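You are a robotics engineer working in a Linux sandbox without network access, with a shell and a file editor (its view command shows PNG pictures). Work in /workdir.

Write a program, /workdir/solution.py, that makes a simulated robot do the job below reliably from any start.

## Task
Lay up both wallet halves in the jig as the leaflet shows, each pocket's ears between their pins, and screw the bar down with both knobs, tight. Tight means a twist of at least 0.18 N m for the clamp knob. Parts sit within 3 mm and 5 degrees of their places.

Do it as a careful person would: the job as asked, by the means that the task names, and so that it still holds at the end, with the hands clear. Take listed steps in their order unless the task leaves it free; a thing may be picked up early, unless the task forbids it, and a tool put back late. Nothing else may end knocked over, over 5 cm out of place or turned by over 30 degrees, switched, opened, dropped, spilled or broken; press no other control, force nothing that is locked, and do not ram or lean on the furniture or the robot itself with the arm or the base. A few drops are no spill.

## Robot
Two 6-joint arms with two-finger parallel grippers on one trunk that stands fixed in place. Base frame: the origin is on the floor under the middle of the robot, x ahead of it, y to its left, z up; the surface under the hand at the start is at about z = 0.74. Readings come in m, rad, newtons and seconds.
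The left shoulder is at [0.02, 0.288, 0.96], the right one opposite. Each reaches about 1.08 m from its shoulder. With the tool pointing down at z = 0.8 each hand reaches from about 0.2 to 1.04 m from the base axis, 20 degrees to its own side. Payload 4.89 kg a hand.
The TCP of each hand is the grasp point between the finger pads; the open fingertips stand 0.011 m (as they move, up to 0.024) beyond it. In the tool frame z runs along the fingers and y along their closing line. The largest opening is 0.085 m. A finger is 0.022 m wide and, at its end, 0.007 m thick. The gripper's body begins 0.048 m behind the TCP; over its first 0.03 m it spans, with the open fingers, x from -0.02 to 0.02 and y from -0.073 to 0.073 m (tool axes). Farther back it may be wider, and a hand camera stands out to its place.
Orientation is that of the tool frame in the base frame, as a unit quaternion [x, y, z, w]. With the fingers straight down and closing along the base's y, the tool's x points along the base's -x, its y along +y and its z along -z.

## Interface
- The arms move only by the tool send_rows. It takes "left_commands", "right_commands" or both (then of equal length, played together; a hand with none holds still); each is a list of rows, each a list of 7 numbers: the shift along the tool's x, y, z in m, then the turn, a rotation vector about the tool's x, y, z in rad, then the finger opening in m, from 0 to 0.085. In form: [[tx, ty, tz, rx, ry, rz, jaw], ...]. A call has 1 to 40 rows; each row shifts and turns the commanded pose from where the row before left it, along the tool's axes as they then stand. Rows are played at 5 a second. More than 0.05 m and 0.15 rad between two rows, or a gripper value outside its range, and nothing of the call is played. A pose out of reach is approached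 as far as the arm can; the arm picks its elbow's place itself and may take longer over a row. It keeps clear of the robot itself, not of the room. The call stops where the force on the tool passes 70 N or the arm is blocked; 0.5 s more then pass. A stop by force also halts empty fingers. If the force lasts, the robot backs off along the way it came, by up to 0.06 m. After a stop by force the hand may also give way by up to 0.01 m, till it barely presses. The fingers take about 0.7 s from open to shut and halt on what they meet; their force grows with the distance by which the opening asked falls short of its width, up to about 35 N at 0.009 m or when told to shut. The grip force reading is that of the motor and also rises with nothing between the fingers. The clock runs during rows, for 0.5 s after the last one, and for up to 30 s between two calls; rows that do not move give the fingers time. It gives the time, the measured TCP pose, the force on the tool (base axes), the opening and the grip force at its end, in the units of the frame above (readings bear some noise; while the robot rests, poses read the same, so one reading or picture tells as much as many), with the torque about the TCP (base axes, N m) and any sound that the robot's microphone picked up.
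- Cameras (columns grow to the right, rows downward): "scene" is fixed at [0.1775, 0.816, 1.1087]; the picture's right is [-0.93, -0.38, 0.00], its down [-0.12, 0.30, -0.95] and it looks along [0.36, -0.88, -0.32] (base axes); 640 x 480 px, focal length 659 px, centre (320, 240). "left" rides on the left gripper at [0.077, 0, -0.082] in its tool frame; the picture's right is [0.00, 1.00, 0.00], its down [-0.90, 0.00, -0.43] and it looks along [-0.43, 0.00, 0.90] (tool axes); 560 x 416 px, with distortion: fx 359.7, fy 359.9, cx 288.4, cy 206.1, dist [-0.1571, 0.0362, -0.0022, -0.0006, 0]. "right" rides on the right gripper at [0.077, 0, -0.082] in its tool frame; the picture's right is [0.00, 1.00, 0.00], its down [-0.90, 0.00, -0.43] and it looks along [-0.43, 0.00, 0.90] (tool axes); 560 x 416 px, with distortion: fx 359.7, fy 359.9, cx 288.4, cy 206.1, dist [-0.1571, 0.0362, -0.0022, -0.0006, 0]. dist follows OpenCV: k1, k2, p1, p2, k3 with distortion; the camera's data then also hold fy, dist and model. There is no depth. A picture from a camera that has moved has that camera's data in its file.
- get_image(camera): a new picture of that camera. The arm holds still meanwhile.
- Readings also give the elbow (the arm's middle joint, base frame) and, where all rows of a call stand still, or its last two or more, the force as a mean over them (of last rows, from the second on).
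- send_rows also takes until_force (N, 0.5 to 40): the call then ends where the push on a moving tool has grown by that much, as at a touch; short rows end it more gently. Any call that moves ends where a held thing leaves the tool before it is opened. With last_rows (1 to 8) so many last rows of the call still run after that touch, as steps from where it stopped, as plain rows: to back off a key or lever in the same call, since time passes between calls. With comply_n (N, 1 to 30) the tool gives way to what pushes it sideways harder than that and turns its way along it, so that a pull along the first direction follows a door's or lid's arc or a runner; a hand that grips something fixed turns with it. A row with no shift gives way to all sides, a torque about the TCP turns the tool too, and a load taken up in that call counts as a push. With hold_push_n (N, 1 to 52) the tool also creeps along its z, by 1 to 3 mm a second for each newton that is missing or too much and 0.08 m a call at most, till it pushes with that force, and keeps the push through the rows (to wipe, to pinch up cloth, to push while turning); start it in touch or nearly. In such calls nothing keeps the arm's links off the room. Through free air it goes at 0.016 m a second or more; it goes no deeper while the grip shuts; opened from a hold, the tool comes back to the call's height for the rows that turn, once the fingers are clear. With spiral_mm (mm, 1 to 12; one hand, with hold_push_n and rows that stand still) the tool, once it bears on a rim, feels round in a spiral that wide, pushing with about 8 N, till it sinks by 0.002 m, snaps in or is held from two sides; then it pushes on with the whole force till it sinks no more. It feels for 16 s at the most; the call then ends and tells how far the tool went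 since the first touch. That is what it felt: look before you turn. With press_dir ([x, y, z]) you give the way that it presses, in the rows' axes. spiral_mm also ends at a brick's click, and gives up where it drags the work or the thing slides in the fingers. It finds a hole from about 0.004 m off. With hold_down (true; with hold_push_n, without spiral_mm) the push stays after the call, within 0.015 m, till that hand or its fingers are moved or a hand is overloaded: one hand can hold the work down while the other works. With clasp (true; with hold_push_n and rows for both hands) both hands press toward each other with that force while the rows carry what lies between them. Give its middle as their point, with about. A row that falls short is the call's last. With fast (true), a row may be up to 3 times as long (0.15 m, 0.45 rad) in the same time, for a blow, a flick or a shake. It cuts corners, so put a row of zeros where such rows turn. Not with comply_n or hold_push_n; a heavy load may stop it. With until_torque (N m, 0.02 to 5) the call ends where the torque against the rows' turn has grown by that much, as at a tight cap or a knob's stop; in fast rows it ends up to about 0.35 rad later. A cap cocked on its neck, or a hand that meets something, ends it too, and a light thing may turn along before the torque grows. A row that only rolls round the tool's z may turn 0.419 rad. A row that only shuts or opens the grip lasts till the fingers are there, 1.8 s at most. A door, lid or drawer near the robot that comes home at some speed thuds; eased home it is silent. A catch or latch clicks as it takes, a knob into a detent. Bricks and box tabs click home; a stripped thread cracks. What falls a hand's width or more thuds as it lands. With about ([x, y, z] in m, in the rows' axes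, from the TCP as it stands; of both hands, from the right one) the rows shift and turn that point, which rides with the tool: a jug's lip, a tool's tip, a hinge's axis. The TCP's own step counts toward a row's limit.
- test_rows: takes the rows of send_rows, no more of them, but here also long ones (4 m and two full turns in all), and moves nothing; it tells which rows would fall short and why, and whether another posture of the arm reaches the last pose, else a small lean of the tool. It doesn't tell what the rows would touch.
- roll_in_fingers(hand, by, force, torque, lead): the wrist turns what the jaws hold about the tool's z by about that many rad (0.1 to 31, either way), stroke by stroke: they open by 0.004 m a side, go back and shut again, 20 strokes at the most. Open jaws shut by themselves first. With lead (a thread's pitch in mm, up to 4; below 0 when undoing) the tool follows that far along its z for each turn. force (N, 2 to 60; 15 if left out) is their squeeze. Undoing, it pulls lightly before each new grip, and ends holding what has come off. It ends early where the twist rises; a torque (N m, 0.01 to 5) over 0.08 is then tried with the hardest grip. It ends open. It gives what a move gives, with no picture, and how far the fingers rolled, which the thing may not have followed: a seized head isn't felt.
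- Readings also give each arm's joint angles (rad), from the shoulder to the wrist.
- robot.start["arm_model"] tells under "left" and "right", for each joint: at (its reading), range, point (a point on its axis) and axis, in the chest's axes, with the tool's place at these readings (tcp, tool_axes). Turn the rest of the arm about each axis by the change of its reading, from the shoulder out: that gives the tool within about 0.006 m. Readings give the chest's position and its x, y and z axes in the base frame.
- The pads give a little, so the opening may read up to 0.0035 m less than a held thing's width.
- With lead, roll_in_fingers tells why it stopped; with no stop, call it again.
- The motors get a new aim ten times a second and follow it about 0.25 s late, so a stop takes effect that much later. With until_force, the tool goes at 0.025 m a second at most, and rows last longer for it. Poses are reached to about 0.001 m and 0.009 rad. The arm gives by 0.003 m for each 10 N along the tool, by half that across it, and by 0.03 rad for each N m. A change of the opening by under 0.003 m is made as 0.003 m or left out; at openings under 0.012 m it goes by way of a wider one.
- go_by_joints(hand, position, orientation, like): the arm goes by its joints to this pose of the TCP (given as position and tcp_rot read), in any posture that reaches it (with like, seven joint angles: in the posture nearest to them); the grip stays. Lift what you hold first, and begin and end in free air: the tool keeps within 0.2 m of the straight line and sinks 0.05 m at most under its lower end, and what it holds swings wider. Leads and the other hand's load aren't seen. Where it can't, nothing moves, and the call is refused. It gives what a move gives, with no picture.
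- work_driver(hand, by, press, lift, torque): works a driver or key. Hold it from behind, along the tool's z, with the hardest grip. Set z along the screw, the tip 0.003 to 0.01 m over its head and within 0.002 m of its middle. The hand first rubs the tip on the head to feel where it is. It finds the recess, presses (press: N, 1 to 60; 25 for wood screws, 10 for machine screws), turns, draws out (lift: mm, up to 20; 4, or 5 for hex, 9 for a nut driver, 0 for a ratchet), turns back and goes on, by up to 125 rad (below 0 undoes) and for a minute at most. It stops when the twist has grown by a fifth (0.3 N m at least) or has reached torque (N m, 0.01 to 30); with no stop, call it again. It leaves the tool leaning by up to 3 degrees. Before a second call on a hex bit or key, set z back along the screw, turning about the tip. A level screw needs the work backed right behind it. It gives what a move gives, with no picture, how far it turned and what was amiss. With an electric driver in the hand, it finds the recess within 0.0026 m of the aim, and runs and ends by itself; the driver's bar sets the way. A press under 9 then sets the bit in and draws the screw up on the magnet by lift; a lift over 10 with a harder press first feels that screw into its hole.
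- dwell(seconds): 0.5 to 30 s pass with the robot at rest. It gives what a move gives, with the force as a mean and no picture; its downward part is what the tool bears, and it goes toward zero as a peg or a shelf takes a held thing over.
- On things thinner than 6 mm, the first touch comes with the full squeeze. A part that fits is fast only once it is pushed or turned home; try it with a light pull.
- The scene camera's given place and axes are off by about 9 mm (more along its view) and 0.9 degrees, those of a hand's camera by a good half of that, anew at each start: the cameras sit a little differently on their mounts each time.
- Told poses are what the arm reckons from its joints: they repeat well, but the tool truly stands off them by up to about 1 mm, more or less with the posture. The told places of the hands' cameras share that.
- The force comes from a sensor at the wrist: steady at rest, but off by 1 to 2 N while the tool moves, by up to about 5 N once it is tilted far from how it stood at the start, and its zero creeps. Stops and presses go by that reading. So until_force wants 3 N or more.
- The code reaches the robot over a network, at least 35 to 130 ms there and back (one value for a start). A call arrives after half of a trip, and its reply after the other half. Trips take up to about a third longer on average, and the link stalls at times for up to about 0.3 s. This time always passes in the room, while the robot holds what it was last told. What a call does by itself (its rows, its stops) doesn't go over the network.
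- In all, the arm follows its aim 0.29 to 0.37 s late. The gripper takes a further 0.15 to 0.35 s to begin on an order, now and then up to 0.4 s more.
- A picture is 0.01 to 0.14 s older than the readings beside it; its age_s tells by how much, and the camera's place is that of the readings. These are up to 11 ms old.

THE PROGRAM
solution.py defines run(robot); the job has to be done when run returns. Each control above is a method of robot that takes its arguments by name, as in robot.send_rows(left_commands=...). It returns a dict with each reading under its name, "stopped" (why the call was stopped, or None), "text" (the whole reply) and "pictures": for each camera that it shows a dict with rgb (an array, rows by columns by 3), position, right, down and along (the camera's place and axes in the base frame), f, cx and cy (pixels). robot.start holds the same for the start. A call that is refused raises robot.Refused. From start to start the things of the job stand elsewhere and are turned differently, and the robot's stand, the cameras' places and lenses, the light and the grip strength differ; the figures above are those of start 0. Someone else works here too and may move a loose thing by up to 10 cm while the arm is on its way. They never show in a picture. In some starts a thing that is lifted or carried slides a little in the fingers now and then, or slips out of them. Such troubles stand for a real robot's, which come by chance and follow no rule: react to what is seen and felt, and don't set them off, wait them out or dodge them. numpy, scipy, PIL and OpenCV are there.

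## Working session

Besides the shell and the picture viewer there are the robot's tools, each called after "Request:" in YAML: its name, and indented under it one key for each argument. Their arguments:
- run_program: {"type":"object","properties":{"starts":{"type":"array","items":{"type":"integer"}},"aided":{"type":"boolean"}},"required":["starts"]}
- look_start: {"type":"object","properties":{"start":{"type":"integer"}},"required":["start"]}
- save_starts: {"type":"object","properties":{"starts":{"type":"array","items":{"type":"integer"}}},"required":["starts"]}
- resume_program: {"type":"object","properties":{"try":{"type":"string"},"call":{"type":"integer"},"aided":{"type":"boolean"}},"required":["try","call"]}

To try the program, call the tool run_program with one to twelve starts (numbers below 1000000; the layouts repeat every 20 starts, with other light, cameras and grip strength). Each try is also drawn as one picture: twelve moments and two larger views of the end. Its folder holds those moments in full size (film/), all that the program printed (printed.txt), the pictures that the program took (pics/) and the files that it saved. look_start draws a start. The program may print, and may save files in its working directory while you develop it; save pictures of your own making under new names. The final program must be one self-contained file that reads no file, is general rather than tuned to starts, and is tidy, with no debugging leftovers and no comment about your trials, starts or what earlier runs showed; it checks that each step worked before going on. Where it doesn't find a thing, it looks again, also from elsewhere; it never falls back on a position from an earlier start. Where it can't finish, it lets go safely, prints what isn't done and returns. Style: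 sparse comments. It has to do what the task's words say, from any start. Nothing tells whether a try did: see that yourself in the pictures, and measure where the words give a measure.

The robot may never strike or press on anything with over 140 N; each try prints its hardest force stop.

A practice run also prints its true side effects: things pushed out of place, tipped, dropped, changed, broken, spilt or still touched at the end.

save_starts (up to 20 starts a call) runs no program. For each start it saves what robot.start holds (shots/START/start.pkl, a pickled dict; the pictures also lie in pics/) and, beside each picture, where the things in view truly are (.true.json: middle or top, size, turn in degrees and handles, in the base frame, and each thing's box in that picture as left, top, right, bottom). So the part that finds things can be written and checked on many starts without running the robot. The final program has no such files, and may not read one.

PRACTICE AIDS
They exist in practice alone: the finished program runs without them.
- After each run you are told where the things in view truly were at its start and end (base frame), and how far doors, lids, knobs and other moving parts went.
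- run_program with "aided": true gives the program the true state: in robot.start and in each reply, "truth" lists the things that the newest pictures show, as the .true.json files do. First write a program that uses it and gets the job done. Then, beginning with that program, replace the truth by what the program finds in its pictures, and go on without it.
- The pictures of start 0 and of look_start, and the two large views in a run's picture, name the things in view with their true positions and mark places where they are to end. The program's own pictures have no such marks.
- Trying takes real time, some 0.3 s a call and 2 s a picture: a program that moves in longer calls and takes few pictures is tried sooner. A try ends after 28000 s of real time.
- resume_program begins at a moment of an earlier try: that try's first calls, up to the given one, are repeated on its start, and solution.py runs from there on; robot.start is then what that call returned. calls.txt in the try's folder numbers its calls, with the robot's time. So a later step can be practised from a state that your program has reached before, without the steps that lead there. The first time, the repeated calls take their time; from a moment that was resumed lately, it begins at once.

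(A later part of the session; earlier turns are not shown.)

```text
MOVED 91 164.8 left tan skived pocket release natural skived pocket [0.5, -0.122, 0.778] 5.0 -> [0.502, -0.123, 0.772] 6.0 1 tcp [ 0.499  -0.1008  0.7859]
MOVED 91 164.8 left tan skived pocket release tan skived pocket [0.502, -0.131, 0.799] 6.0 -> [0.503, -0.137, 0.775] 6.0 6 tcp [ 0.499  -0.1008  0.7859]
MOVED 96 173.4 right tan skived pocket descend tan skived pocket [0.503, -0.137, 0.776] 6.0 -> [0.502, -0.135, 0.783] 6.0 17 tcp [ 0.4558 -0.5031  0.7668]
MOVED 97 175.7 right tan skived pocket descend tan skived pocket [0.502, -0.135, 0.783] 6.0 -> [0.502, -0.137, 0.775] 6.0 6 tcp [ 0.4557 -0.5031  0.767 ]
MOVED 98 176.6 right tan skived pocket descend tan skived pocket [0.502, -0.137, 0.775] 6.0 -> [0.502, -0.136, 0.781] 7.0 15 tcp [ 0.4557 -0.5031  0.767 ]
MOVED 99 178.4 right tan skived pocket lift tan skived pocket [0.502, -0.136, 0.781] 7.0 -> [0.502, -0.137, 0.775] 6.0 6 tcp [ 0.4557 -0.5031  0.86  ]
MOVED 104 188.6 right tan skived pocket release tan skived pocket [0.612, -0.124, 0.781] 6.0 -> [0.612, -0.124, 0.776] 6.0 8 tcp [ 0.6093 -0.0901  0.7891]
MOVED 117 212.6 left red tooled pocket release red tooled pocket [0.506, -0.146, 0.781] 7.0 -> [0.506, -0.146, 0.778] 7.0 7 tcp [ 0.5024 -0.1151  0.7902]
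INHAND 126 229.2 right red tooled pocket carry red tooled pocket [32.7  1.1  6.7  1. ] -> [30.4  0.3  7.1  1. ] [0.613, -0.134, 0.853] 7.0 tcp [ 0.6099 -0.1038  0.8603] gap 0.0748 None
MOVED 130 236.4 right red tooled pocket release red tooled pocket [0.613, -0.135, 0.78] 7.0 -> [0.615, -0.134, 0.775] 8.0 7 tcp [ 0.6102 -0.104   0.7876]
MOVED 143 261.5 right clamp bar release red tooled pocket [0.506, -0.146, 0.777] 7.0 -> [0.503, -0.147, 0.774] 7.0 0 tcp [ 0.5583 -0.1359  0.8095]
MOVED 143 261.5 right clamp bar release clamp bar [0.559, -0.135, 0.79] 6.0 -> [0.559, -0.136, 0.785] 6.0 6 tcp [ 0.5583 -0.1359  0.8095]
INHAND 152 275.5 left clamp knob carry clamp knob [-0.3 -0.4 20.2  1. ] -> [-0.4 -0.5 20.1  3. ] [0.475, -0.072, 0.838] -15.0 tcp [ 0.4745 -0.071   0.8581] gap 0.0287 None
MOVED 156 280.3 left clamp knob release clamp knob [0.474, -0.072, 0.83] -15.0 -> [0.473, -0.065, 0.78] -21.0 34 tcp [ 0.4736 -0.0715  0.8491]
LOST right clamp knob carry [0.552, -0.289, 0.757] -27.0 0

start 30: the program ran to its end; ended at 305 s after 179 calls; force stops 0; side effects: none; picture: runs/011_start30/film.png
truly, at the start (base frame, m): wallet jig middle [0.575, 0.02, 0.77], turned -90.0 degrees; black lining middle [0.568, 0.433, 0.759], turned -89.0 degrees; tan skived pocket middle [0.436, 0.329, 0.759], turned -89.0 degrees; natural skived pocket middle [0.437, 0.227, 0.759], turned -89.0 degrees; tan skived pocket middle [0.434, 0.431, 0.759], turned -89.0 degrees; red tooled pocket middle [0.55, 0.33, 0.759], turned -89.0 degrees; black lining middle [0.569, -0.412, 0.759], turned -86.0 degrees; tan skived pocket middle [0.436, -0.422, 0.759], turned -86.0 degrees; natural skived pocket middle [0.42, -0.218, 0.759], turned -86.0 degrees; tan skived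 pocket middle [0.428, -0.32, 0.759], turned -86.0 degrees; red tooled pocket middle [0.542, -0.312, 0.759], turned -86.0 degrees; clamp bar middle [0.667, -0.302, 0.757], turned -86.0 degrees; clamp knob middle [0.551, 0.228, 0.757], turned -89.0 degrees; clamp knob middle [0.521, -0.204, 0.757], turned 119.0 degrees; parts board middle [0.53, -0.312, 0.749], turned -86.0 degrees; parts board middle [0.538, 0.33, 0.749], turned -89.0 degrees
truly, at the end (base frame, m): wallet jig middle [0.575, 0.02, 0.77], turned -90.0 degrees; black lining middle [0.577, 0.076, 0.768], turned -90.0 degrees; tan skived pocket middle [0.586, 0.076, 0.769], turned -90.0 degrees; natural skived pocket middle [0.572, 0.076, 0.771], turned -90.0 degrees; tan skived pocket middle [0.557, 0.076, 0.773], turned -89.0 degrees; red tooled pocket middle [0.547, 0.076, 0.774], turned -90.0 degrees; black lining middle [0.577, -0.036, 0.768], turned -89.0 degrees; tan skived pocket middle [0.556, -0.034, 0.776], turned -93.0 degrees; natural skived pocket middle [0.572, -0.037, 0.773], turned -90.0 degrees; tan skived pocket middle [0.586, -0.036, 0.769], turned -90.0 degrees; red tooled pocket middle [0.547, -0.036, 0.776], turned -91.0 degrees; clamp bar middle [0.553, 0.02, 0.786], turned -90.0 degrees; clamp knob middle [0.552, 0.13, 0.805], turned -90.0 degrees; clamp knob middle [0.553, -0.09, 0.805], turned -90.0 degrees; parts board middle [0.538, 0.33, 0.749], turned -89.0 degrees; parts board middle [0.53, -0.312, 0.749], turned -86.0 degrees
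MOVED 13 22.6 left black lining release black lining [0.578, 0.076, 0.772] -90.0 -> [0.577, 0.076, 0.768] -90.0 0 tcp [0.5333 0.0762 0.7842]
MOVED 26 45.7 right black lining release black lining [0.578, -0.036, 0.771] -90.0 -> [0.577, -0.036, 0.768] -90.0 0 tcp [ 0.5329 -0.0361  0.7835]
INHAND 73 124.6 right natural skived pocket lift natural skived pocket [35.5 -0.1  7.1  1. ] -> [35.3 -0.1  9.6  4. ] [0.42, -0.219, 0.849] -86.0 tcp [ 0.4552 -0.2165  0.8586] gap 0.0749 None
INHAND 77 132.6 right natural skived pocket lower natural skived pocket [35.2  0.2  9.6  4. ] -> [35.6 -0.1  7.7  1. ] [0.572, -0.037, 0.771] -90.0 tcp [ 0.6076 -0.0367  0.7785] gap 0.0749 None
MOVED 104 179.3 right tan skived pocket release tan skived pocket [0.556, -0.036, 0.781] -91.0 -> [0.556, -0.036, 0.776] -93.0 8 tcp [ 0.5925 -0.0372  0.7873]
MOVED 130 222.0 right red tooled pocket release red tooled pocket [0.548, -0.037, 0.786] -90.0 -> [0.548, -0.036, 0.777] -91.0 8 tcp [ 0.579  -0.0368  0.7933]
MOVED 148 253.3 left clamp knob descend clamp knob [0.551, 0.228, 0.757] -89.0 -> [0.608, 0.273, 0.757] -92.0 0 tcp [0.5515 0.2279 0.7737]
INHAND 151 257.4 left clamp knob lift clamp knob [-57.7  43.9  16.1   0. ] -> [-58.3  44.2  99.2   0. ] [0.608, 0.273, 0.757] -92.0 tcp [0.5511 0.2279 0.8566] gap 0.0191 None
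LOST left clamp knob carry [0.608, 0.273, 0.757] -92.0 0

start 31: the program ran to its end; ended at 305 s after 171 calls; force stops 0; side effects: none; picture: runs/011_start31/film.png
truly, at the start (base frame, m): wallet jig middle [0.725, 0.02, 0.77], turned -90.0 degrees; black lining middle [0.73, 0.419, 0.759], turned -90.0 degrees; tan skived pocket middle [0.596, 0.318, 0.759], turned -90.0 degrees; natural skived pocket middle [0.595, 0.216, 0.759], turned -90.0 degrees; tan skived pocket middle [0.596, 0.42, 0.759], turned -90.0 degrees; red tooled pocket middle [0.71, 0.317, 0.759], turned -90.0 degrees; black lining middle [0.7, -0.404, 0.759], turned -92.0 degrees; tan skived pocket middle [0.566, -0.399, 0.759], turned -92.0 degrees; natural skived pocket middle [0.574, -0.195, 0.759], turned -92.0 degrees; tan skived pocket middle [0.57, -0.297, 0.759], turned -92.0 degrees; red tooled pocket middle [0.684, -0.301, 0.759], turned -92.0 degrees; clamp bar middle [0.81, -0.306, 0.757], turned -92.0 degrees; clamp knob middle [0.709, 0.215, 0.757], turned -90.0 degrees; clamp knob middle [0.688, -0.199, 0.757], turned -92.0 degrees; parts board middle [0.672, -0.301, 0.749], turned -92.0 degrees; parts board middle [0.698, 0.317, 0.749], turned -90.0 degrees
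truly, at the end (base frame, m): wallet jig middle [0.725, 0.02, 0.77], turned -90.0 degrees; black lining middle [0.727, 0.076, 0.768], turned -90.0 degrees; tan skived pocket middle [0.736, 0.076, 0.769], turned -90.0 degrees; natural skived pocket middle [0.722, 0.076, 0.771], turned -90.0 degrees; tan skived pocket middle [0.708, 0.076, 0.773], turned -90.0 degrees; red tooled pocket middle [0.698, 0.076, 0.774], turned -90.0 degrees; black lining middle [0.727, -0.035, 0.768], turned -90.0 degrees; tan skived pocket middle [0.708, -0.035, 0.773], turned -90.0 degrees; natural skived pocket middle [0.722, -0.036, 0.771], turned -90.0 degrees; tan skived pocket middle [0.736, -0.035, 0.769], turned -91.0 degrees; red tooled pocket middle [0.697, -0.036, 0.774], turned -90.0 degrees; clamp bar middle [0.703, 0.02, 0.784], turned -90.0 degrees; clamp knob middle [0.703, 0.13, 0.805], turned -91.0 degrees; clamp knob middle [0.703, -0.09, 0.805], turned -91.0 degrees; parts board middle [0.672, -0.301, 0.749], turned -92.0 degrees; parts board middle [0.698, 0.317, 0.749], turned -90.0 degrees
MOVED 13 22.6 left black lining release black lining [0.727, 0.076, 0.772] -90.0 -> [0.727, 0.076, 0.768] -90.0 0 tcp [0.6839 0.0763 0.7845]
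MOVED 26 45.7 right black lining release black lining [0.728, -0.036, 0.773] -90.0 -> [0.727, -0.036, 0.768] -90.0 0 tcp [ 0.6826 -0.0358  0.7849]
```

```bash
cd /workdir; ls; ls runs; cat dev/geo.py; cat dev/bot.txt; cat dev/mont.py
```

```text
dev
pics
runs
shots
solution.py
start0
002_start1
003_start1
004_start12
005_start12
006_start12
007_start12
008_start12
009_start12
010_start12
011_start20
011_start21
011_start22
011_start23
011_start24
011_start25
011_start26
011_start27
011_start28
011_start29
011_start30
011_start31
import numpy as np, cv2, json, pickle
from scipy.spatial.transform import Rotation as Rot
from scipy.optimize import least_squares
from scipy.ndimage import map_coordinates
def load(run,name):
    d=json.load(open(f'{run}/pics/{name}.json')); d['rgb']=cv2.imread(f'{run}/pics/{name}.png')[:,:,::-1].copy(); return d
class Cam:
    def __init__(s,d,fix=np.zeros(6)):
        s.d=d; s.rgb=d['rgb']
        R=np.array([d['right'],d['down'],d['along']],float).T
        u,_,vt=np.linalg.svd(R); s.R0=u@vt; s.p0=np.array(d['position'],float)
        s.k=np.array(d.get('dist',np.zeros(5)),float); s.f=np.array([d['f'],d.get('fy',d['f'])]); s.c=np.array([d['cx'],d['cy']])
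        s.set(fix)
    def set(s,fix):
        s.p=s.p0+s.R0@fix[:3]; s.R=s.R0@Rot.from_rotvec(fix[3:6]).as_matrix(); return s
    def proj(s,P):
        q=(np.asarray(P,float)-s.p)@s.R; x=q[...,0]/q[...,2]; y=q[...,1]/q[...,2]; r=x*x+y*y
        k1,k2,p1,p2,k3=s.k; g=1+r*(k1+r*(k2+r*k3))
        return np.stack([x*g+2*p1*x*y+p2*(r+2*x*x),y*g+p1*(r+2*y*y)+2*p2*x*y],-1)*s.f+s.c
    def ray(s,uv):
        K=np.array([[s.f[0],0,s.c[0]],[0,s.f[1],s.c[1]],[0,0,1]])
        n=cv2.undistortPointsIter(np.asarray(uv,float).reshape(-1,1,2),K,s.k,None,None,(3,30,1e-9)).reshape(-1,2)
        return np.c_[n,np.ones(len(n))]@s.R.T
    def hit(s,uv,z):
        r=s.ray(uv); return s.p+r*((z-s.p[2])/r[:,2])[:,None]
    def ortho(s,x,y,th,z,hu,hv,res):
        # picture: up = +u, left = +v
        u=np.arange(hu,-hu,-res); v=np.arange(hv,-hv,-res); U,V=np.meshgrid(u,v,indexing='ij')
        P=np.stack([x+U*np.cos(th)-V*np.sin(th),y+U*np.sin(th)+V*np.cos(th),np.full_like(U,z)],-1)
        m=s.proj(P).astype(np.float32)
        return cv2.remap(s.rgb,m[...,0],m[...,1],cv2.INTER_CUBIC)
def grid(im,hu,hv,res,step=.01):
    im=im.copy(); ov=im.copy()
    for u in np.arange(-1,1,step):
        r=int(round((hu-u)/res))
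        if 0<=r<im.shape[0]: cv2.line(ov,(0,r),(im.shape[1],r),(0,255,255),1); cv2.putText(im,f'{u*1000:.0f}',(0,r-2),0,.4,(0,255,255))
        c=int(round((hv-u)/res))
        if 0<=c<im.shape[1]: cv2.line(ov,(c,0),(c,im.shape[0]),(0,255,255),1); cv2.putText(im,f'{u*1000:.0f}',(c+1,12),0,.4,(0,255,255))
    return cv2.addWeighted(im,.8,ov,.2,0)
def save(f,im): cv2.imwrite(f,np.ascontiguousarray(im[:,:,::-1]))
import numpy as np, pickle
from scipy.spatial.transform import Rotation as Rot

def down(yaw=0.0, pitch=0.0):
    return Rot.from_euler('z', yaw) * Rot.from_euler('y', -pitch) * Rot.from_quat([0, 1, 0, 0])
def tip(gap):
    return .011 + np.sqrt(.0575**2 - (.037 - (.0854 - gap) / 2)**2) - .044
def at(x, y, th, u, v):
    return np.array([x + u * np.cos(th) - v * np.sin(th), y + u * np.sin(th) + v * np.cos(th)])
class Bot:
    def __init__(s, robot):
        s.r = robot; s.last = dict(robot.start); s.jaw = {'left': .085, 'right': .085}; s.n = 0; s.cmd = {h: s.pose(h) for h in s.jaw}
    def pose(s, h):
        return np.array(s.last[h + '_position']), Rot.from_quat(s.last[h + '_tcp_rot'])
    def show(s, h, out, tag=''):
        s.last.update(out)
        print(tag, h, out[h+'_position'], out[h+'_tcp_rot'], out['stopped'], 'F', out[h+'_force'], out[h+'_ft_torque'], out[h+'_finger_gap'], out[h+'_gripper_force'], [l for l in out['text'].split('\n') if not l.startswith(('t:', 'left', 'right', 'chest'))])
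    def move(s, h, p, R, jaw=None, step=0.04, still=0, **kw):
        p0, R0 = s.cmd[h]
        if jaw is not None: s.jaw[h] = jaw
        p = np.array(p, float); rv = (R0.inv() * R).as_rotvec()
        n = int(max(1, np.ceil(np.linalg.norm(p - p0) / step), np.ceil(np.linalg.norm(rv) / .14)))
        rows = []; Rc = R0
        for i in range(n):
            rows.append(list(map(float, [*Rc.inv().apply((p - p0) / n), *(rv / n), s.jaw[h]])))
            Rc = Rc * Rot.from_rotvec(rv / n)
        rows += [[0,0,0,0,0,0,s.jaw[h]]]*still
        out = s.r.send_rows(**{h + '_commands': rows}, **kw)
        s.last.update(out)
        p1, R1 = s.pose(h); s.cmd[h] = (p1, R1) if out['stopped'] or 'hold_push_n' in kw or 'comply_n' in kw else (p, R)
        print(h, 'to', p.round(4), 'err', ((p1 - p) * 1000).round(1), ((R.inv() * R1).as_rotvec()*1000).round(), out[h+'_force'], out[h+'_ft_torque'], out[h+'_finger_gap'], out[h+'_gripper_force'], [l for l in out['text'].split('\n') if not l.startswith(('t:', 'left', 'right', 'chest'))])
        return out
    def grip(s, h, jaw):
        s.jaw[h] = jaw
        s.show(h, s.r.send_rows(**{h + '_commands': [[0,0,0,0,0,0,jaw]]}), 'grip')
    def pic(s, c):
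        o = s.r.get_image(camera=c)
        o['last'] = {k: v for k, v in s.last.items() if k != 'pictures'}
        pickle.dump(o, open(f'pic{s.n:02d}.pkl', 'wb')); s.n += 1
        return o
import cv2,sys,numpy as np
# mont.py out scale cols [rot] files...
out,sc,cols=sys.argv[1],float(sys.argv[2]),int(sys.argv[3]); fs=sys.argv[4:]
rot=fs[0]=='rot'
if rot: fs=fs[1:]
ims=[]
for f in fs:
    im=cv2.imread(f)
    if rot: im=im[::-1,::-1].copy()
    im=cv2.resize(im,None,fx=sc,fy=sc,interpolation=cv2.INTER_CUBIC if sc>1 else cv2.INTER_AREA)
    cv2.putText(im,f.split('/')[-1][:-4],(3,14),0,.5,(0,255,255),1)
    ims.append(im)
H=max(i.shape[0] for i in ims);W=max(i.shape[1] for i in ims)
ims=[cv2.copyMakeBorder(i,0,H-i.shape[0],0,W-i.shape[1],0) for i in ims]
while len(ims)%cols: ims.append(np.zeros_like(ims[0]))
cv2.imwrite(out,np.vstack([np.hstack(ims[i:i+cols]) for i in range(0,len(ims),cols)]))
```

```bash
cd /workdir; cat solution.py; cat dev/ba.py; cat dev/lay.py
```

```text
import numpy as np, pickle
from scipy.spatial.transform import Rotation as Rot

def down(yaw=0.0, pitch=0.0):
    return Rot.from_euler('z', yaw) * Rot.from_euler('y', -pitch) * Rot.from_quat([0, 1, 0, 0])
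def tip(gap):
    return .011 + np.sqrt(.0575**2 - (.037 - (.0854 - gap) / 2)**2) - .044
def at(x, y, th, u, v):
    return np.array([x + u * np.cos(th) - v * np.sin(th), y + u * np.sin(th) + v * np.cos(th)])
class Bot:
    def __init__(s, robot):
        s.r = robot; s.last = dict(robot.start); s.jaw = {'left': .085, 'right': .085}; s.n = 0; s.cmd = {h: s.pose(h) for h in s.jaw}
    def pose(s, h):
        return np.array(s.last[h + '_position']), Rot.from_quat(s.last[h + '_tcp_rot'])
    def show(s, h, out, tag=''):
        s.last.update(out)
        s.watch(h, out); 0 and print(tag, h, out[h+'_position'], out[h+'_tcp_rot'], out['stopped'], 'F', out[h+'_force'], out[h+'_ft_torque'], out[h+'_finger_gap'], out[h+'_gripper_force'], [l for l in out['text'].split('\n') if not l.startswith(('t:', 'left', 'right', 'chest'))])
    def move(s, h, p, R, jaw=None, step=0.04, still=0, **kw):
        p0, R0 = s.cmd[h]
        if jaw is not None: s.jaw[h] = jaw
        p = np.array(p, float); rv = (R0.inv() * R).as_rotvec()
        n = int(max(1, np.ceil(np.linalg.norm(p - p0) / step), np.ceil(np.linalg.norm(rv) / .14)))
        rows = []; Rc = R0
        for i in range(n):
            rows.append(list(map(float, [*Rc.inv().apply((p - p0) / n), *(rv / n), s.jaw[h]])))
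            Rc = Rc * Rot.from_rotvec(rv / n)
        rows += [[0,0,0,0,0,0,s.jaw[h]]]*still
        out = s.r.send_rows(**{h + '_commands': rows}, **kw)
        s.last.update(out)
        p1, R1 = s.pose(h); s.cmd[h] = (p1, R1) if out['stopped'] or 'hold_push_n' in kw or 'comply_n' in kw else (p, R)
        s.watch(h, out); 0 and print(h, 'to', p.round(4), 'err', ((p1 - p) * 1000).round(1), ((R.inv() * R1).as_rotvec()*1000).round(), out[h+'_force'], out[h+'_ft_torque'], out[h+'_finger_gap'], out[h+'_gripper_force'], [l for l in out['text'].split('\n') if not l.startswith(('t:', 'left', 'right', 'chest'))])
        return out
    def grip(s, h, jaw):
        s.jaw[h] = jaw
        s.show(h, s.r.send_rows(**{h + '_commands': [[0,0,0,0,0,0,jaw]]}), 'grip')
    def pic(s, c):
        o = s.r.get_image(camera=c)
        o['last'] = {k: v for k, v in s.last.items() if k != 'pictures'}
        pickle.dump(o, open(f'pic{s.n:02d}.pkl', 'wb')); s.n += 1
        return o
    T = None; held = None; rel = None; k = 0; stage = ''
    def watch(s, h, out):
        s.k += 1
        new = out['truth']; used = set()
        for t in s.T:
            c = [(np.linalg.norm(np.subtract(n['centre'], t['centre'])), i) for i, n in enumerate(new) if n['name'] == t['name'] and i not in used]
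            if t is s.held: continue
            if not c: continue
            d, i = min(c)
            if d > .15: continue
            if d < .0025: used.add(i); t.update(new[i]); t['seen'] = s.k
        for t in s.T:
            if t.get('seen') == s.k: continue
            c = [(np.linalg.norm(np.subtract(n['centre'], t['centre'])), i) for i, n in enumerate(new) if n['name'] == t['name'] and i not in used]
            if not c: continue
            d, i = min(c)
            if t is s.held:
                used.add(i); t.update(new[i]); p, R = s.pose(h)
                rel = np.r_[R.inv().apply(np.array(t['centre']) - p) * 1000, t['tilt']]
                if s.rel is not None and np.abs(rel - s.rel).max() > 1.8: print('INHAND', s.k, out['t'], s.stage, t['name'], s.rel.round(1), '->', rel.round(1), t['centre'], t['yaw'], 'tcp', p, 'gap', out[h + '_finger_gap'], out['stopped'])
                s.rel = rel
            elif d < .2:
                used.add(i); print('MOVED', s.k, out['t'], s.stage, t['name'], t['centre'], t['yaw'], '->', new[i]['centre'], new[i]['yaw'], new[i]['tilt'], 'tcp', s.pose(h)[0]); t.update(new[i])
        ex = [l for l in out['text'].split('\n') if not l.startswith(('t:', 'left', 'right', 'chest')) and 'as much as was asked' not in l]
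        if ex: print('TEXT', s.k, s.stage, ex)

def run(robot):
    b = Bot(robot); b.T = [dict(t) for t in robot.start['truth']]
    J = [t for t in b.T if t['name'] == 'wallet jig'][0]
    P = lambda t: (t['centre'][0], t['centre'][1], np.radians(t['yaw'] + 90))
    y0 = J['centre'][1]
    b.move('left', [.5, y0 + .3, 1.0], down()); b.move('right', [.5, y0 - .3, 1.0], down())
    todo = []
    z = .767
    for n, k, gu, w, pu in (('black lining', 0, -.044, .06, .002), ('tan skived pocket', 0, .035, .075, .011), ('natural skived pocket', 0, .035, .075, -.003), ('tan skived pocket', 1, .035, .075, -.017), ('red tooled pocket', 0, .031, .075, -.027)):
        for h, sg in (('left', 1), ('right', -1)):
            t = sorted([t for t in b.T if t['name'] == n and sg * (t['centre'][1] - y0) > 0], key=lambda t: sg * t['centre'][1])[k]
            todo.append((h, sg, t, gu, w, (pu + gu, sg * .056), 0, .752, z - .758))
        z += .0016
    todo.append(('right', -1, [t for t in b.T if t['name'] == 'clamp bar'][0], 0, .024, (-.022, 0), np.pi / 2, .752, .026))
    for h, sg in (('left', 1), ('right', -1)):
        todo.append((h, sg, [t for t in b.T if t['name'] == 'clamp knob' and sg * (t['centre'][1] - y0) > 0][0], 0, .028, (-.022, sg * .11), 0, .753, .048))
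    for h, sg, t, gu, w, uv, dy, zt, dz in todo:
        for attempt in range(2):
            b.stage = h + ' ' + t['name'] + ' approach'
            zg = zt + tip(w) + t['foot_top_z'][0] - (.758 if w > .05 else .749)
            for i in range(2):
                x, y, th = P(t); g = at(x, y, th, gu, 0)
                b.move(h, [*g, .85], down(th + dy), jaw=min(.085, w + .012))
            b.stage = h + ' ' + t['name'] + ' descend'
            b.move(h, [*g, max(zg, .7405 + tip(w))], down(th + dy), step=.02)
            b.grip(h, w - .009); b.held = t; b.rel = None; b.grip(h, w - .009)
            b.stage = h + ' ' + t['name'] + ' lift'
            b.move(h, [*g, .86], down(th + dy), step=.02)
            b.stage = h + ' ' + t['name'] + ' carry'
            if t['centre'][2] > .8:
                for i in range(2):
                    x, y, th = P(J); q = at(x, y, th, *uv)
                    b.move(h, [*q, .86], down(th + dy))
            if t['centre'][2] > .8: break
            print('LOST', b.stage, t['centre'], t['yaw'], t['tilt']); b.pic(h); b.pic('scene'); b.held = None; b.cmd[h] = b.pose(h)
        else:
            print('give up'); b.move(h, [.5, y0 + sg * .3, .9], down()); continue
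        b.stage = h + ' ' + t['name'] + ' lower'
        zp = zt + tip(w) + dz
        b.move(h, [*q, zp + .026], down(th + dy), step=.02)
        b.move(h, [*q, zp], down(th + dy), step=.002, until_force=8)
        b.held = None; b.stage = h + ' ' + t['name'] + ' release'
        b.grip(h, w + .008)
        b.move(h, [*q, .87], down(th + dy), step=.03)
        b.move(h, [.5, y0 + sg * .3, .88], down())
from geo import *
import glob,os
run='../runs/004_start12'
names={h:sorted(os.path.basename(f)[:-4] for f in glob.glob(f'{run}/pics/*_{h}.png'))[1:] for h in ('left','right')}
def model(m):
    # m: u0,u1,vin,vout,ztop ; returns points, outward normals
    u0,u1,vi,vo,z=m; P=[];N=[]
    for sg in (1,-1):
        for t in np.linspace(.04,.96,24):
            P+= [[u0+(u1-u0)*t,sg*vi,z],[u0+(u1-u0)*t,sg*vo,z]]; N+=[[0,-sg,0],[0,sg,0]]
        for t in np.linspace(.08,.92,12):
            P+= [[u0,sg*(vi+(vo-vi)*t),z],[u1,sg*(vi+(vo-vi)*t),z]]; N+=[[-1,0,0],[1,0,0]]
    return np.array(P)+[.625,.02,0],np.array(N,float)
def measure(cam,P,N,rng):
    g=cam.rgb.astype(np.float32).min(2)
    uv=cam.proj(P); T=np.cross(N,[0,0,1]); t=cam.proj(P+T*1e-4)-uv; n=np.c_[t[:,1],-t[:,0]]; n/=np.linalg.norm(n,axis=1)[:,None]
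    n*=np.sign(((cam.proj(P+N*1e-4)-uv)*n).sum(1))[:,None]
    s=np.arange(-rng,rng+.01,.25); q=uv[:,None]+n[:,None]*s[None,:,None]
    pr=map_coordinates(g,[q[...,1],q[...,0]],order=1,mode='nearest')
    from scipy.ndimage import gaussian_filter1d
    d=-gaussian_filter1d(pr,3,axis=1,order=1,mode='nearest')*4; i=d.argmax(1)
    ok=(d.max(1)>15)&(i>0)&(i<len(s)-1)&(((cam.p-P)*N).sum(1)<0)&(uv[:,0]>5)&(uv[:,0]<555)&(uv[:,1]>5)&(uv[:,1]<410)
    ii=np.clip(i,1,len(s)-2); r=np.arange(len(i)); a,b,c=d[r,ii-1],d[r,ii],d[r,ii+1]
    off=s[ii]+.25*.5*(a-c)/(a-2*b+c-1e-9)
    return uv+n*off[:,None],n,ok
if __name__=='__main__':
    cams={h:[Cam(load(run,n)) for n in names[h][:13]] for h in names}
    x=np.r_[np.zeros(12),-.062,.072,.025,.083,.765]
    for rng in (14,10,6,4,3,3):
        P,N=model(x[12:]); obs=[]
        for k,h in enumerate(cams):
            for c in cams[h]: c.set(x[6*k:6*k+6]); obs.append((k,c,*measure(c,P,N,rng)))
        def res(x,sep=False):
            P,N=model(x[12:]); R=[]
            for k,c,q,n,ok in obs:
                c.set(x[6*k:6*k+6]); R.append(((c.proj(P)-q)*n).sum(1)[ok])
            return R if sep else np.concatenate(R)
        o=least_squares(res,x,loss='cauchy',f_scale=rng/8,x_scale=1e-3); x=o.x
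        print(rng,np.median(abs(o.fun)),len(o.fun),(x*1000).round(2))
    print([round(float(np.median(abs(r))),2) for r in res(x,True)])
    np.save('fix12.npy',x)
import json,glob,pickle,numpy as np
for s in range(20):
    T={}
    for c in ['scene','left','right']:
        for t in json.load(open(f'shots/{s}/pics/000_{c}.true.json'))['things']:
            T[(t['name'],tuple(t['centre']))]=t
    st=pickle.load(open(f'shots/{s}/start.pkl','rb'))
    print('---',s,st['left_position'],st['right_position'],st['pictures']['scene']['position'],st['chest position'])
    for k,t in sorted(T.items()):
        if s<3 or t['name'] not in ('tan skived pocket','natural skived pocket','red tooled pocket','black lining','clamp knob'):
            print('   ',t['name'],t['centre'],t['size'],t['yaw'],t['tilt'],t['foot_top_z'],{a:b for a,b in t.items() if a not in ('name','centre','size','yaw','tilt','foot_top_z','box')})
```

```bash
cd /workdir; ls runs/005_start12/pics | tr '\n' ' '; ls runs/006_start12/pics | tr '\n' ' '; ls runs/007_start12/pics | tr '\n' ' '; ls runs/004_start12/pics | grep png | tr '\n' ' '; python dev/mont.py /tmp/a.png 1 2 shots/7/pics/000_scene.png shots/12/pics/000_scene.png; python dev/mont.py /tmp/b.png 0.7 3 rot shots/7/pics/000_left.png shots/7/pics/000_right.png shots/9/pics/000_left.png shots/9/pics/000_right.png shots/12/pics/000_left.png shots/12/pics/000_right.png
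```

```text
000_left.json 000_left.png 000_right.json 000_right.png 000_scene.json 000_scene.png 013_left.json 013_left.png 016_left.json 016_left.png 019_left.json 019_left.png 021_left.json 021_left.png 026_left.json 026_left.png 030_left.json 030_left.png 033_left.json 033_left.png 036_left.json 036_left.png 039_left.json 039_left.png 041_left.json 041_left.png 044_left.json 044_left.png 049_left.json 049_left.png 053_left.json 053_left.png 056_left.json 056_left.png 059_left.json 059_left.png 062_left.json 062_left.png 064_left.json 064_left.png 067_left.json 067_left.png 071_left.json 071_left.png 075_left.json 075_left.png 078_left.json 078_left.png 081_left.json 081_left.png 084_left.json 084_left.png 086_left.json 086_left.png 089_left.json 089_left.png 093_left.json 093_left.png 097_left.json 097_left.png 101_left.json 101_left.png 103_left.json 103_left.png 106_left.json 106_left.png 109_left.json 109_left.png 111_left.json 111_left.png 116_left.json 116_left.png 119_left.json 119_left.png 123_left.json 123_left.png 125_left.json 125_left.png 126_left.json 126_left.png 130_right.json 130_right.png 134_right.json 134_right.png 138_right.json 138_right.png 152_right.json 152_right.png 154_right.json 154_right.png 159_right.json 159_right.png 162_right.json 162_right.png 168_right.json 168_right.png 170_right.json 170_right.png 175_right.json 175_right.png 178_right.json 178_right.png 184_right.json 184_right.png 186_right.json 186_right.png 191_right.json 191_right.png 194_right.json 194_right.png 200_right.json 200_right.png 202_right.json 202_right.png 207_right.json 207_right.png 210_right.json 210_right.png 223_right.json 223_right.png 226_right.json 226_right.png 228_right.json 228_right.png 230_right.json 230_right.png 232_right.json 232_right.png 234_right.json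 234_right.png 236_right.json 236_right.png 238_right.json 238_right.png 239_scene.json 239_scene.png 260_right.json 260_right.png 262_right.json 262_right.png 264_right.json 264_right.png 266_right.json 266_right.png 268_right.json 268_right.png 270_right.json 270_right.png 272_right.json 272_right.png 282_right.json 282_right.png 000_left.png 000_right.png 000_scene.png 006_left.png 008_left.png 011_left.png 013_left.png 016_left.png 018_left.png 021_left.png 023_left.png 025_left.png 028_left.png 030_left.png 033_left.png 035_left.png 039_left.png 041_left.png 043_left.png 046_left.png 048_left.png 053_right.png 055_right.png 058_right.png 060_right.png 063_right.png 065_right.png 068_right.png 070_right.png 072_right.png 075_right.png 077_right.png 080_right.png 082_right.png 086_right.png 088_right.png 090_right.png 093_right.png 095_right.png 097_right.png 
```

View /tmp/a.png

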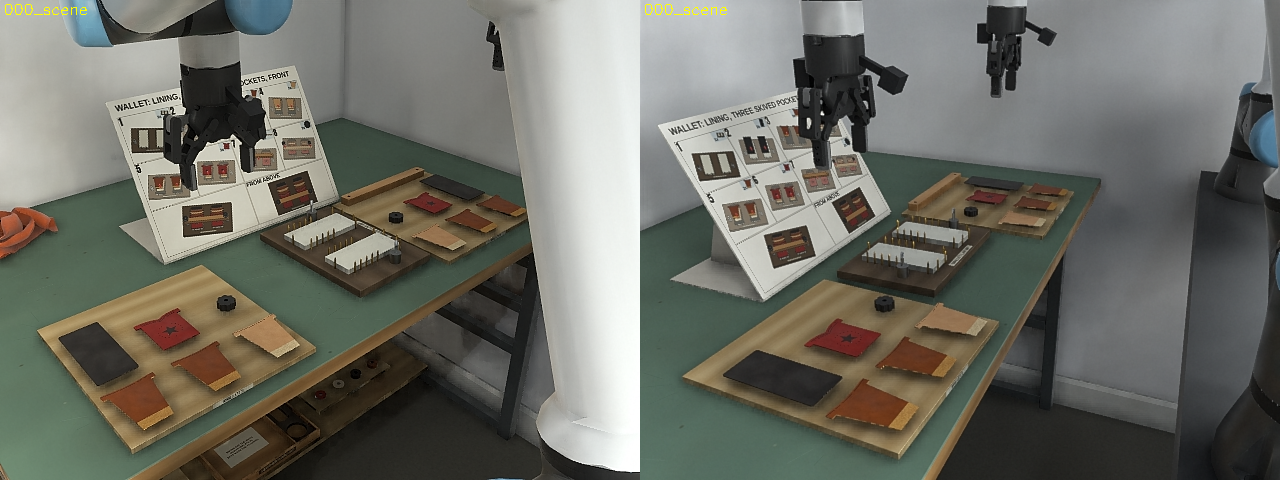

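View /tmp/b.png

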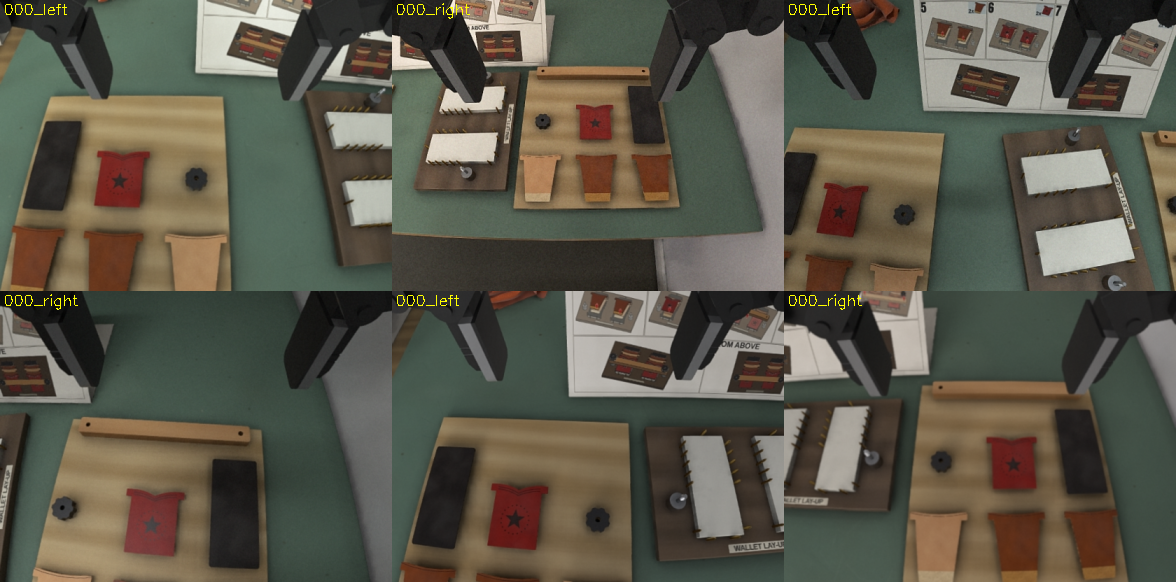

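```bash
cd /workdir; P=runs/005_start12/pics; python dev/mont.py /tmp/a.png 0.9 3 rot $P/013_left.png $P/016_left.png $P/019_left.png $P/021_left.png $P/026_left.png $P/030_left.png $P/033_left.png $P/036_left.png $P/039_left.png $P/041_left.png $P/044_left.png $P/049_left.png; python dev/mont.py /tmp/b.png 0.9 3 rot $P/078_left.png $P/081_left.png $P/084_left.png $P/086_left.png $P/089_left.png $P/101_left.png $P/103_left.png $P/106_left.png $P/109_left.png $P/111_left.png $P/116_left.png $P/125_left.png
```

```text
(no output)
```

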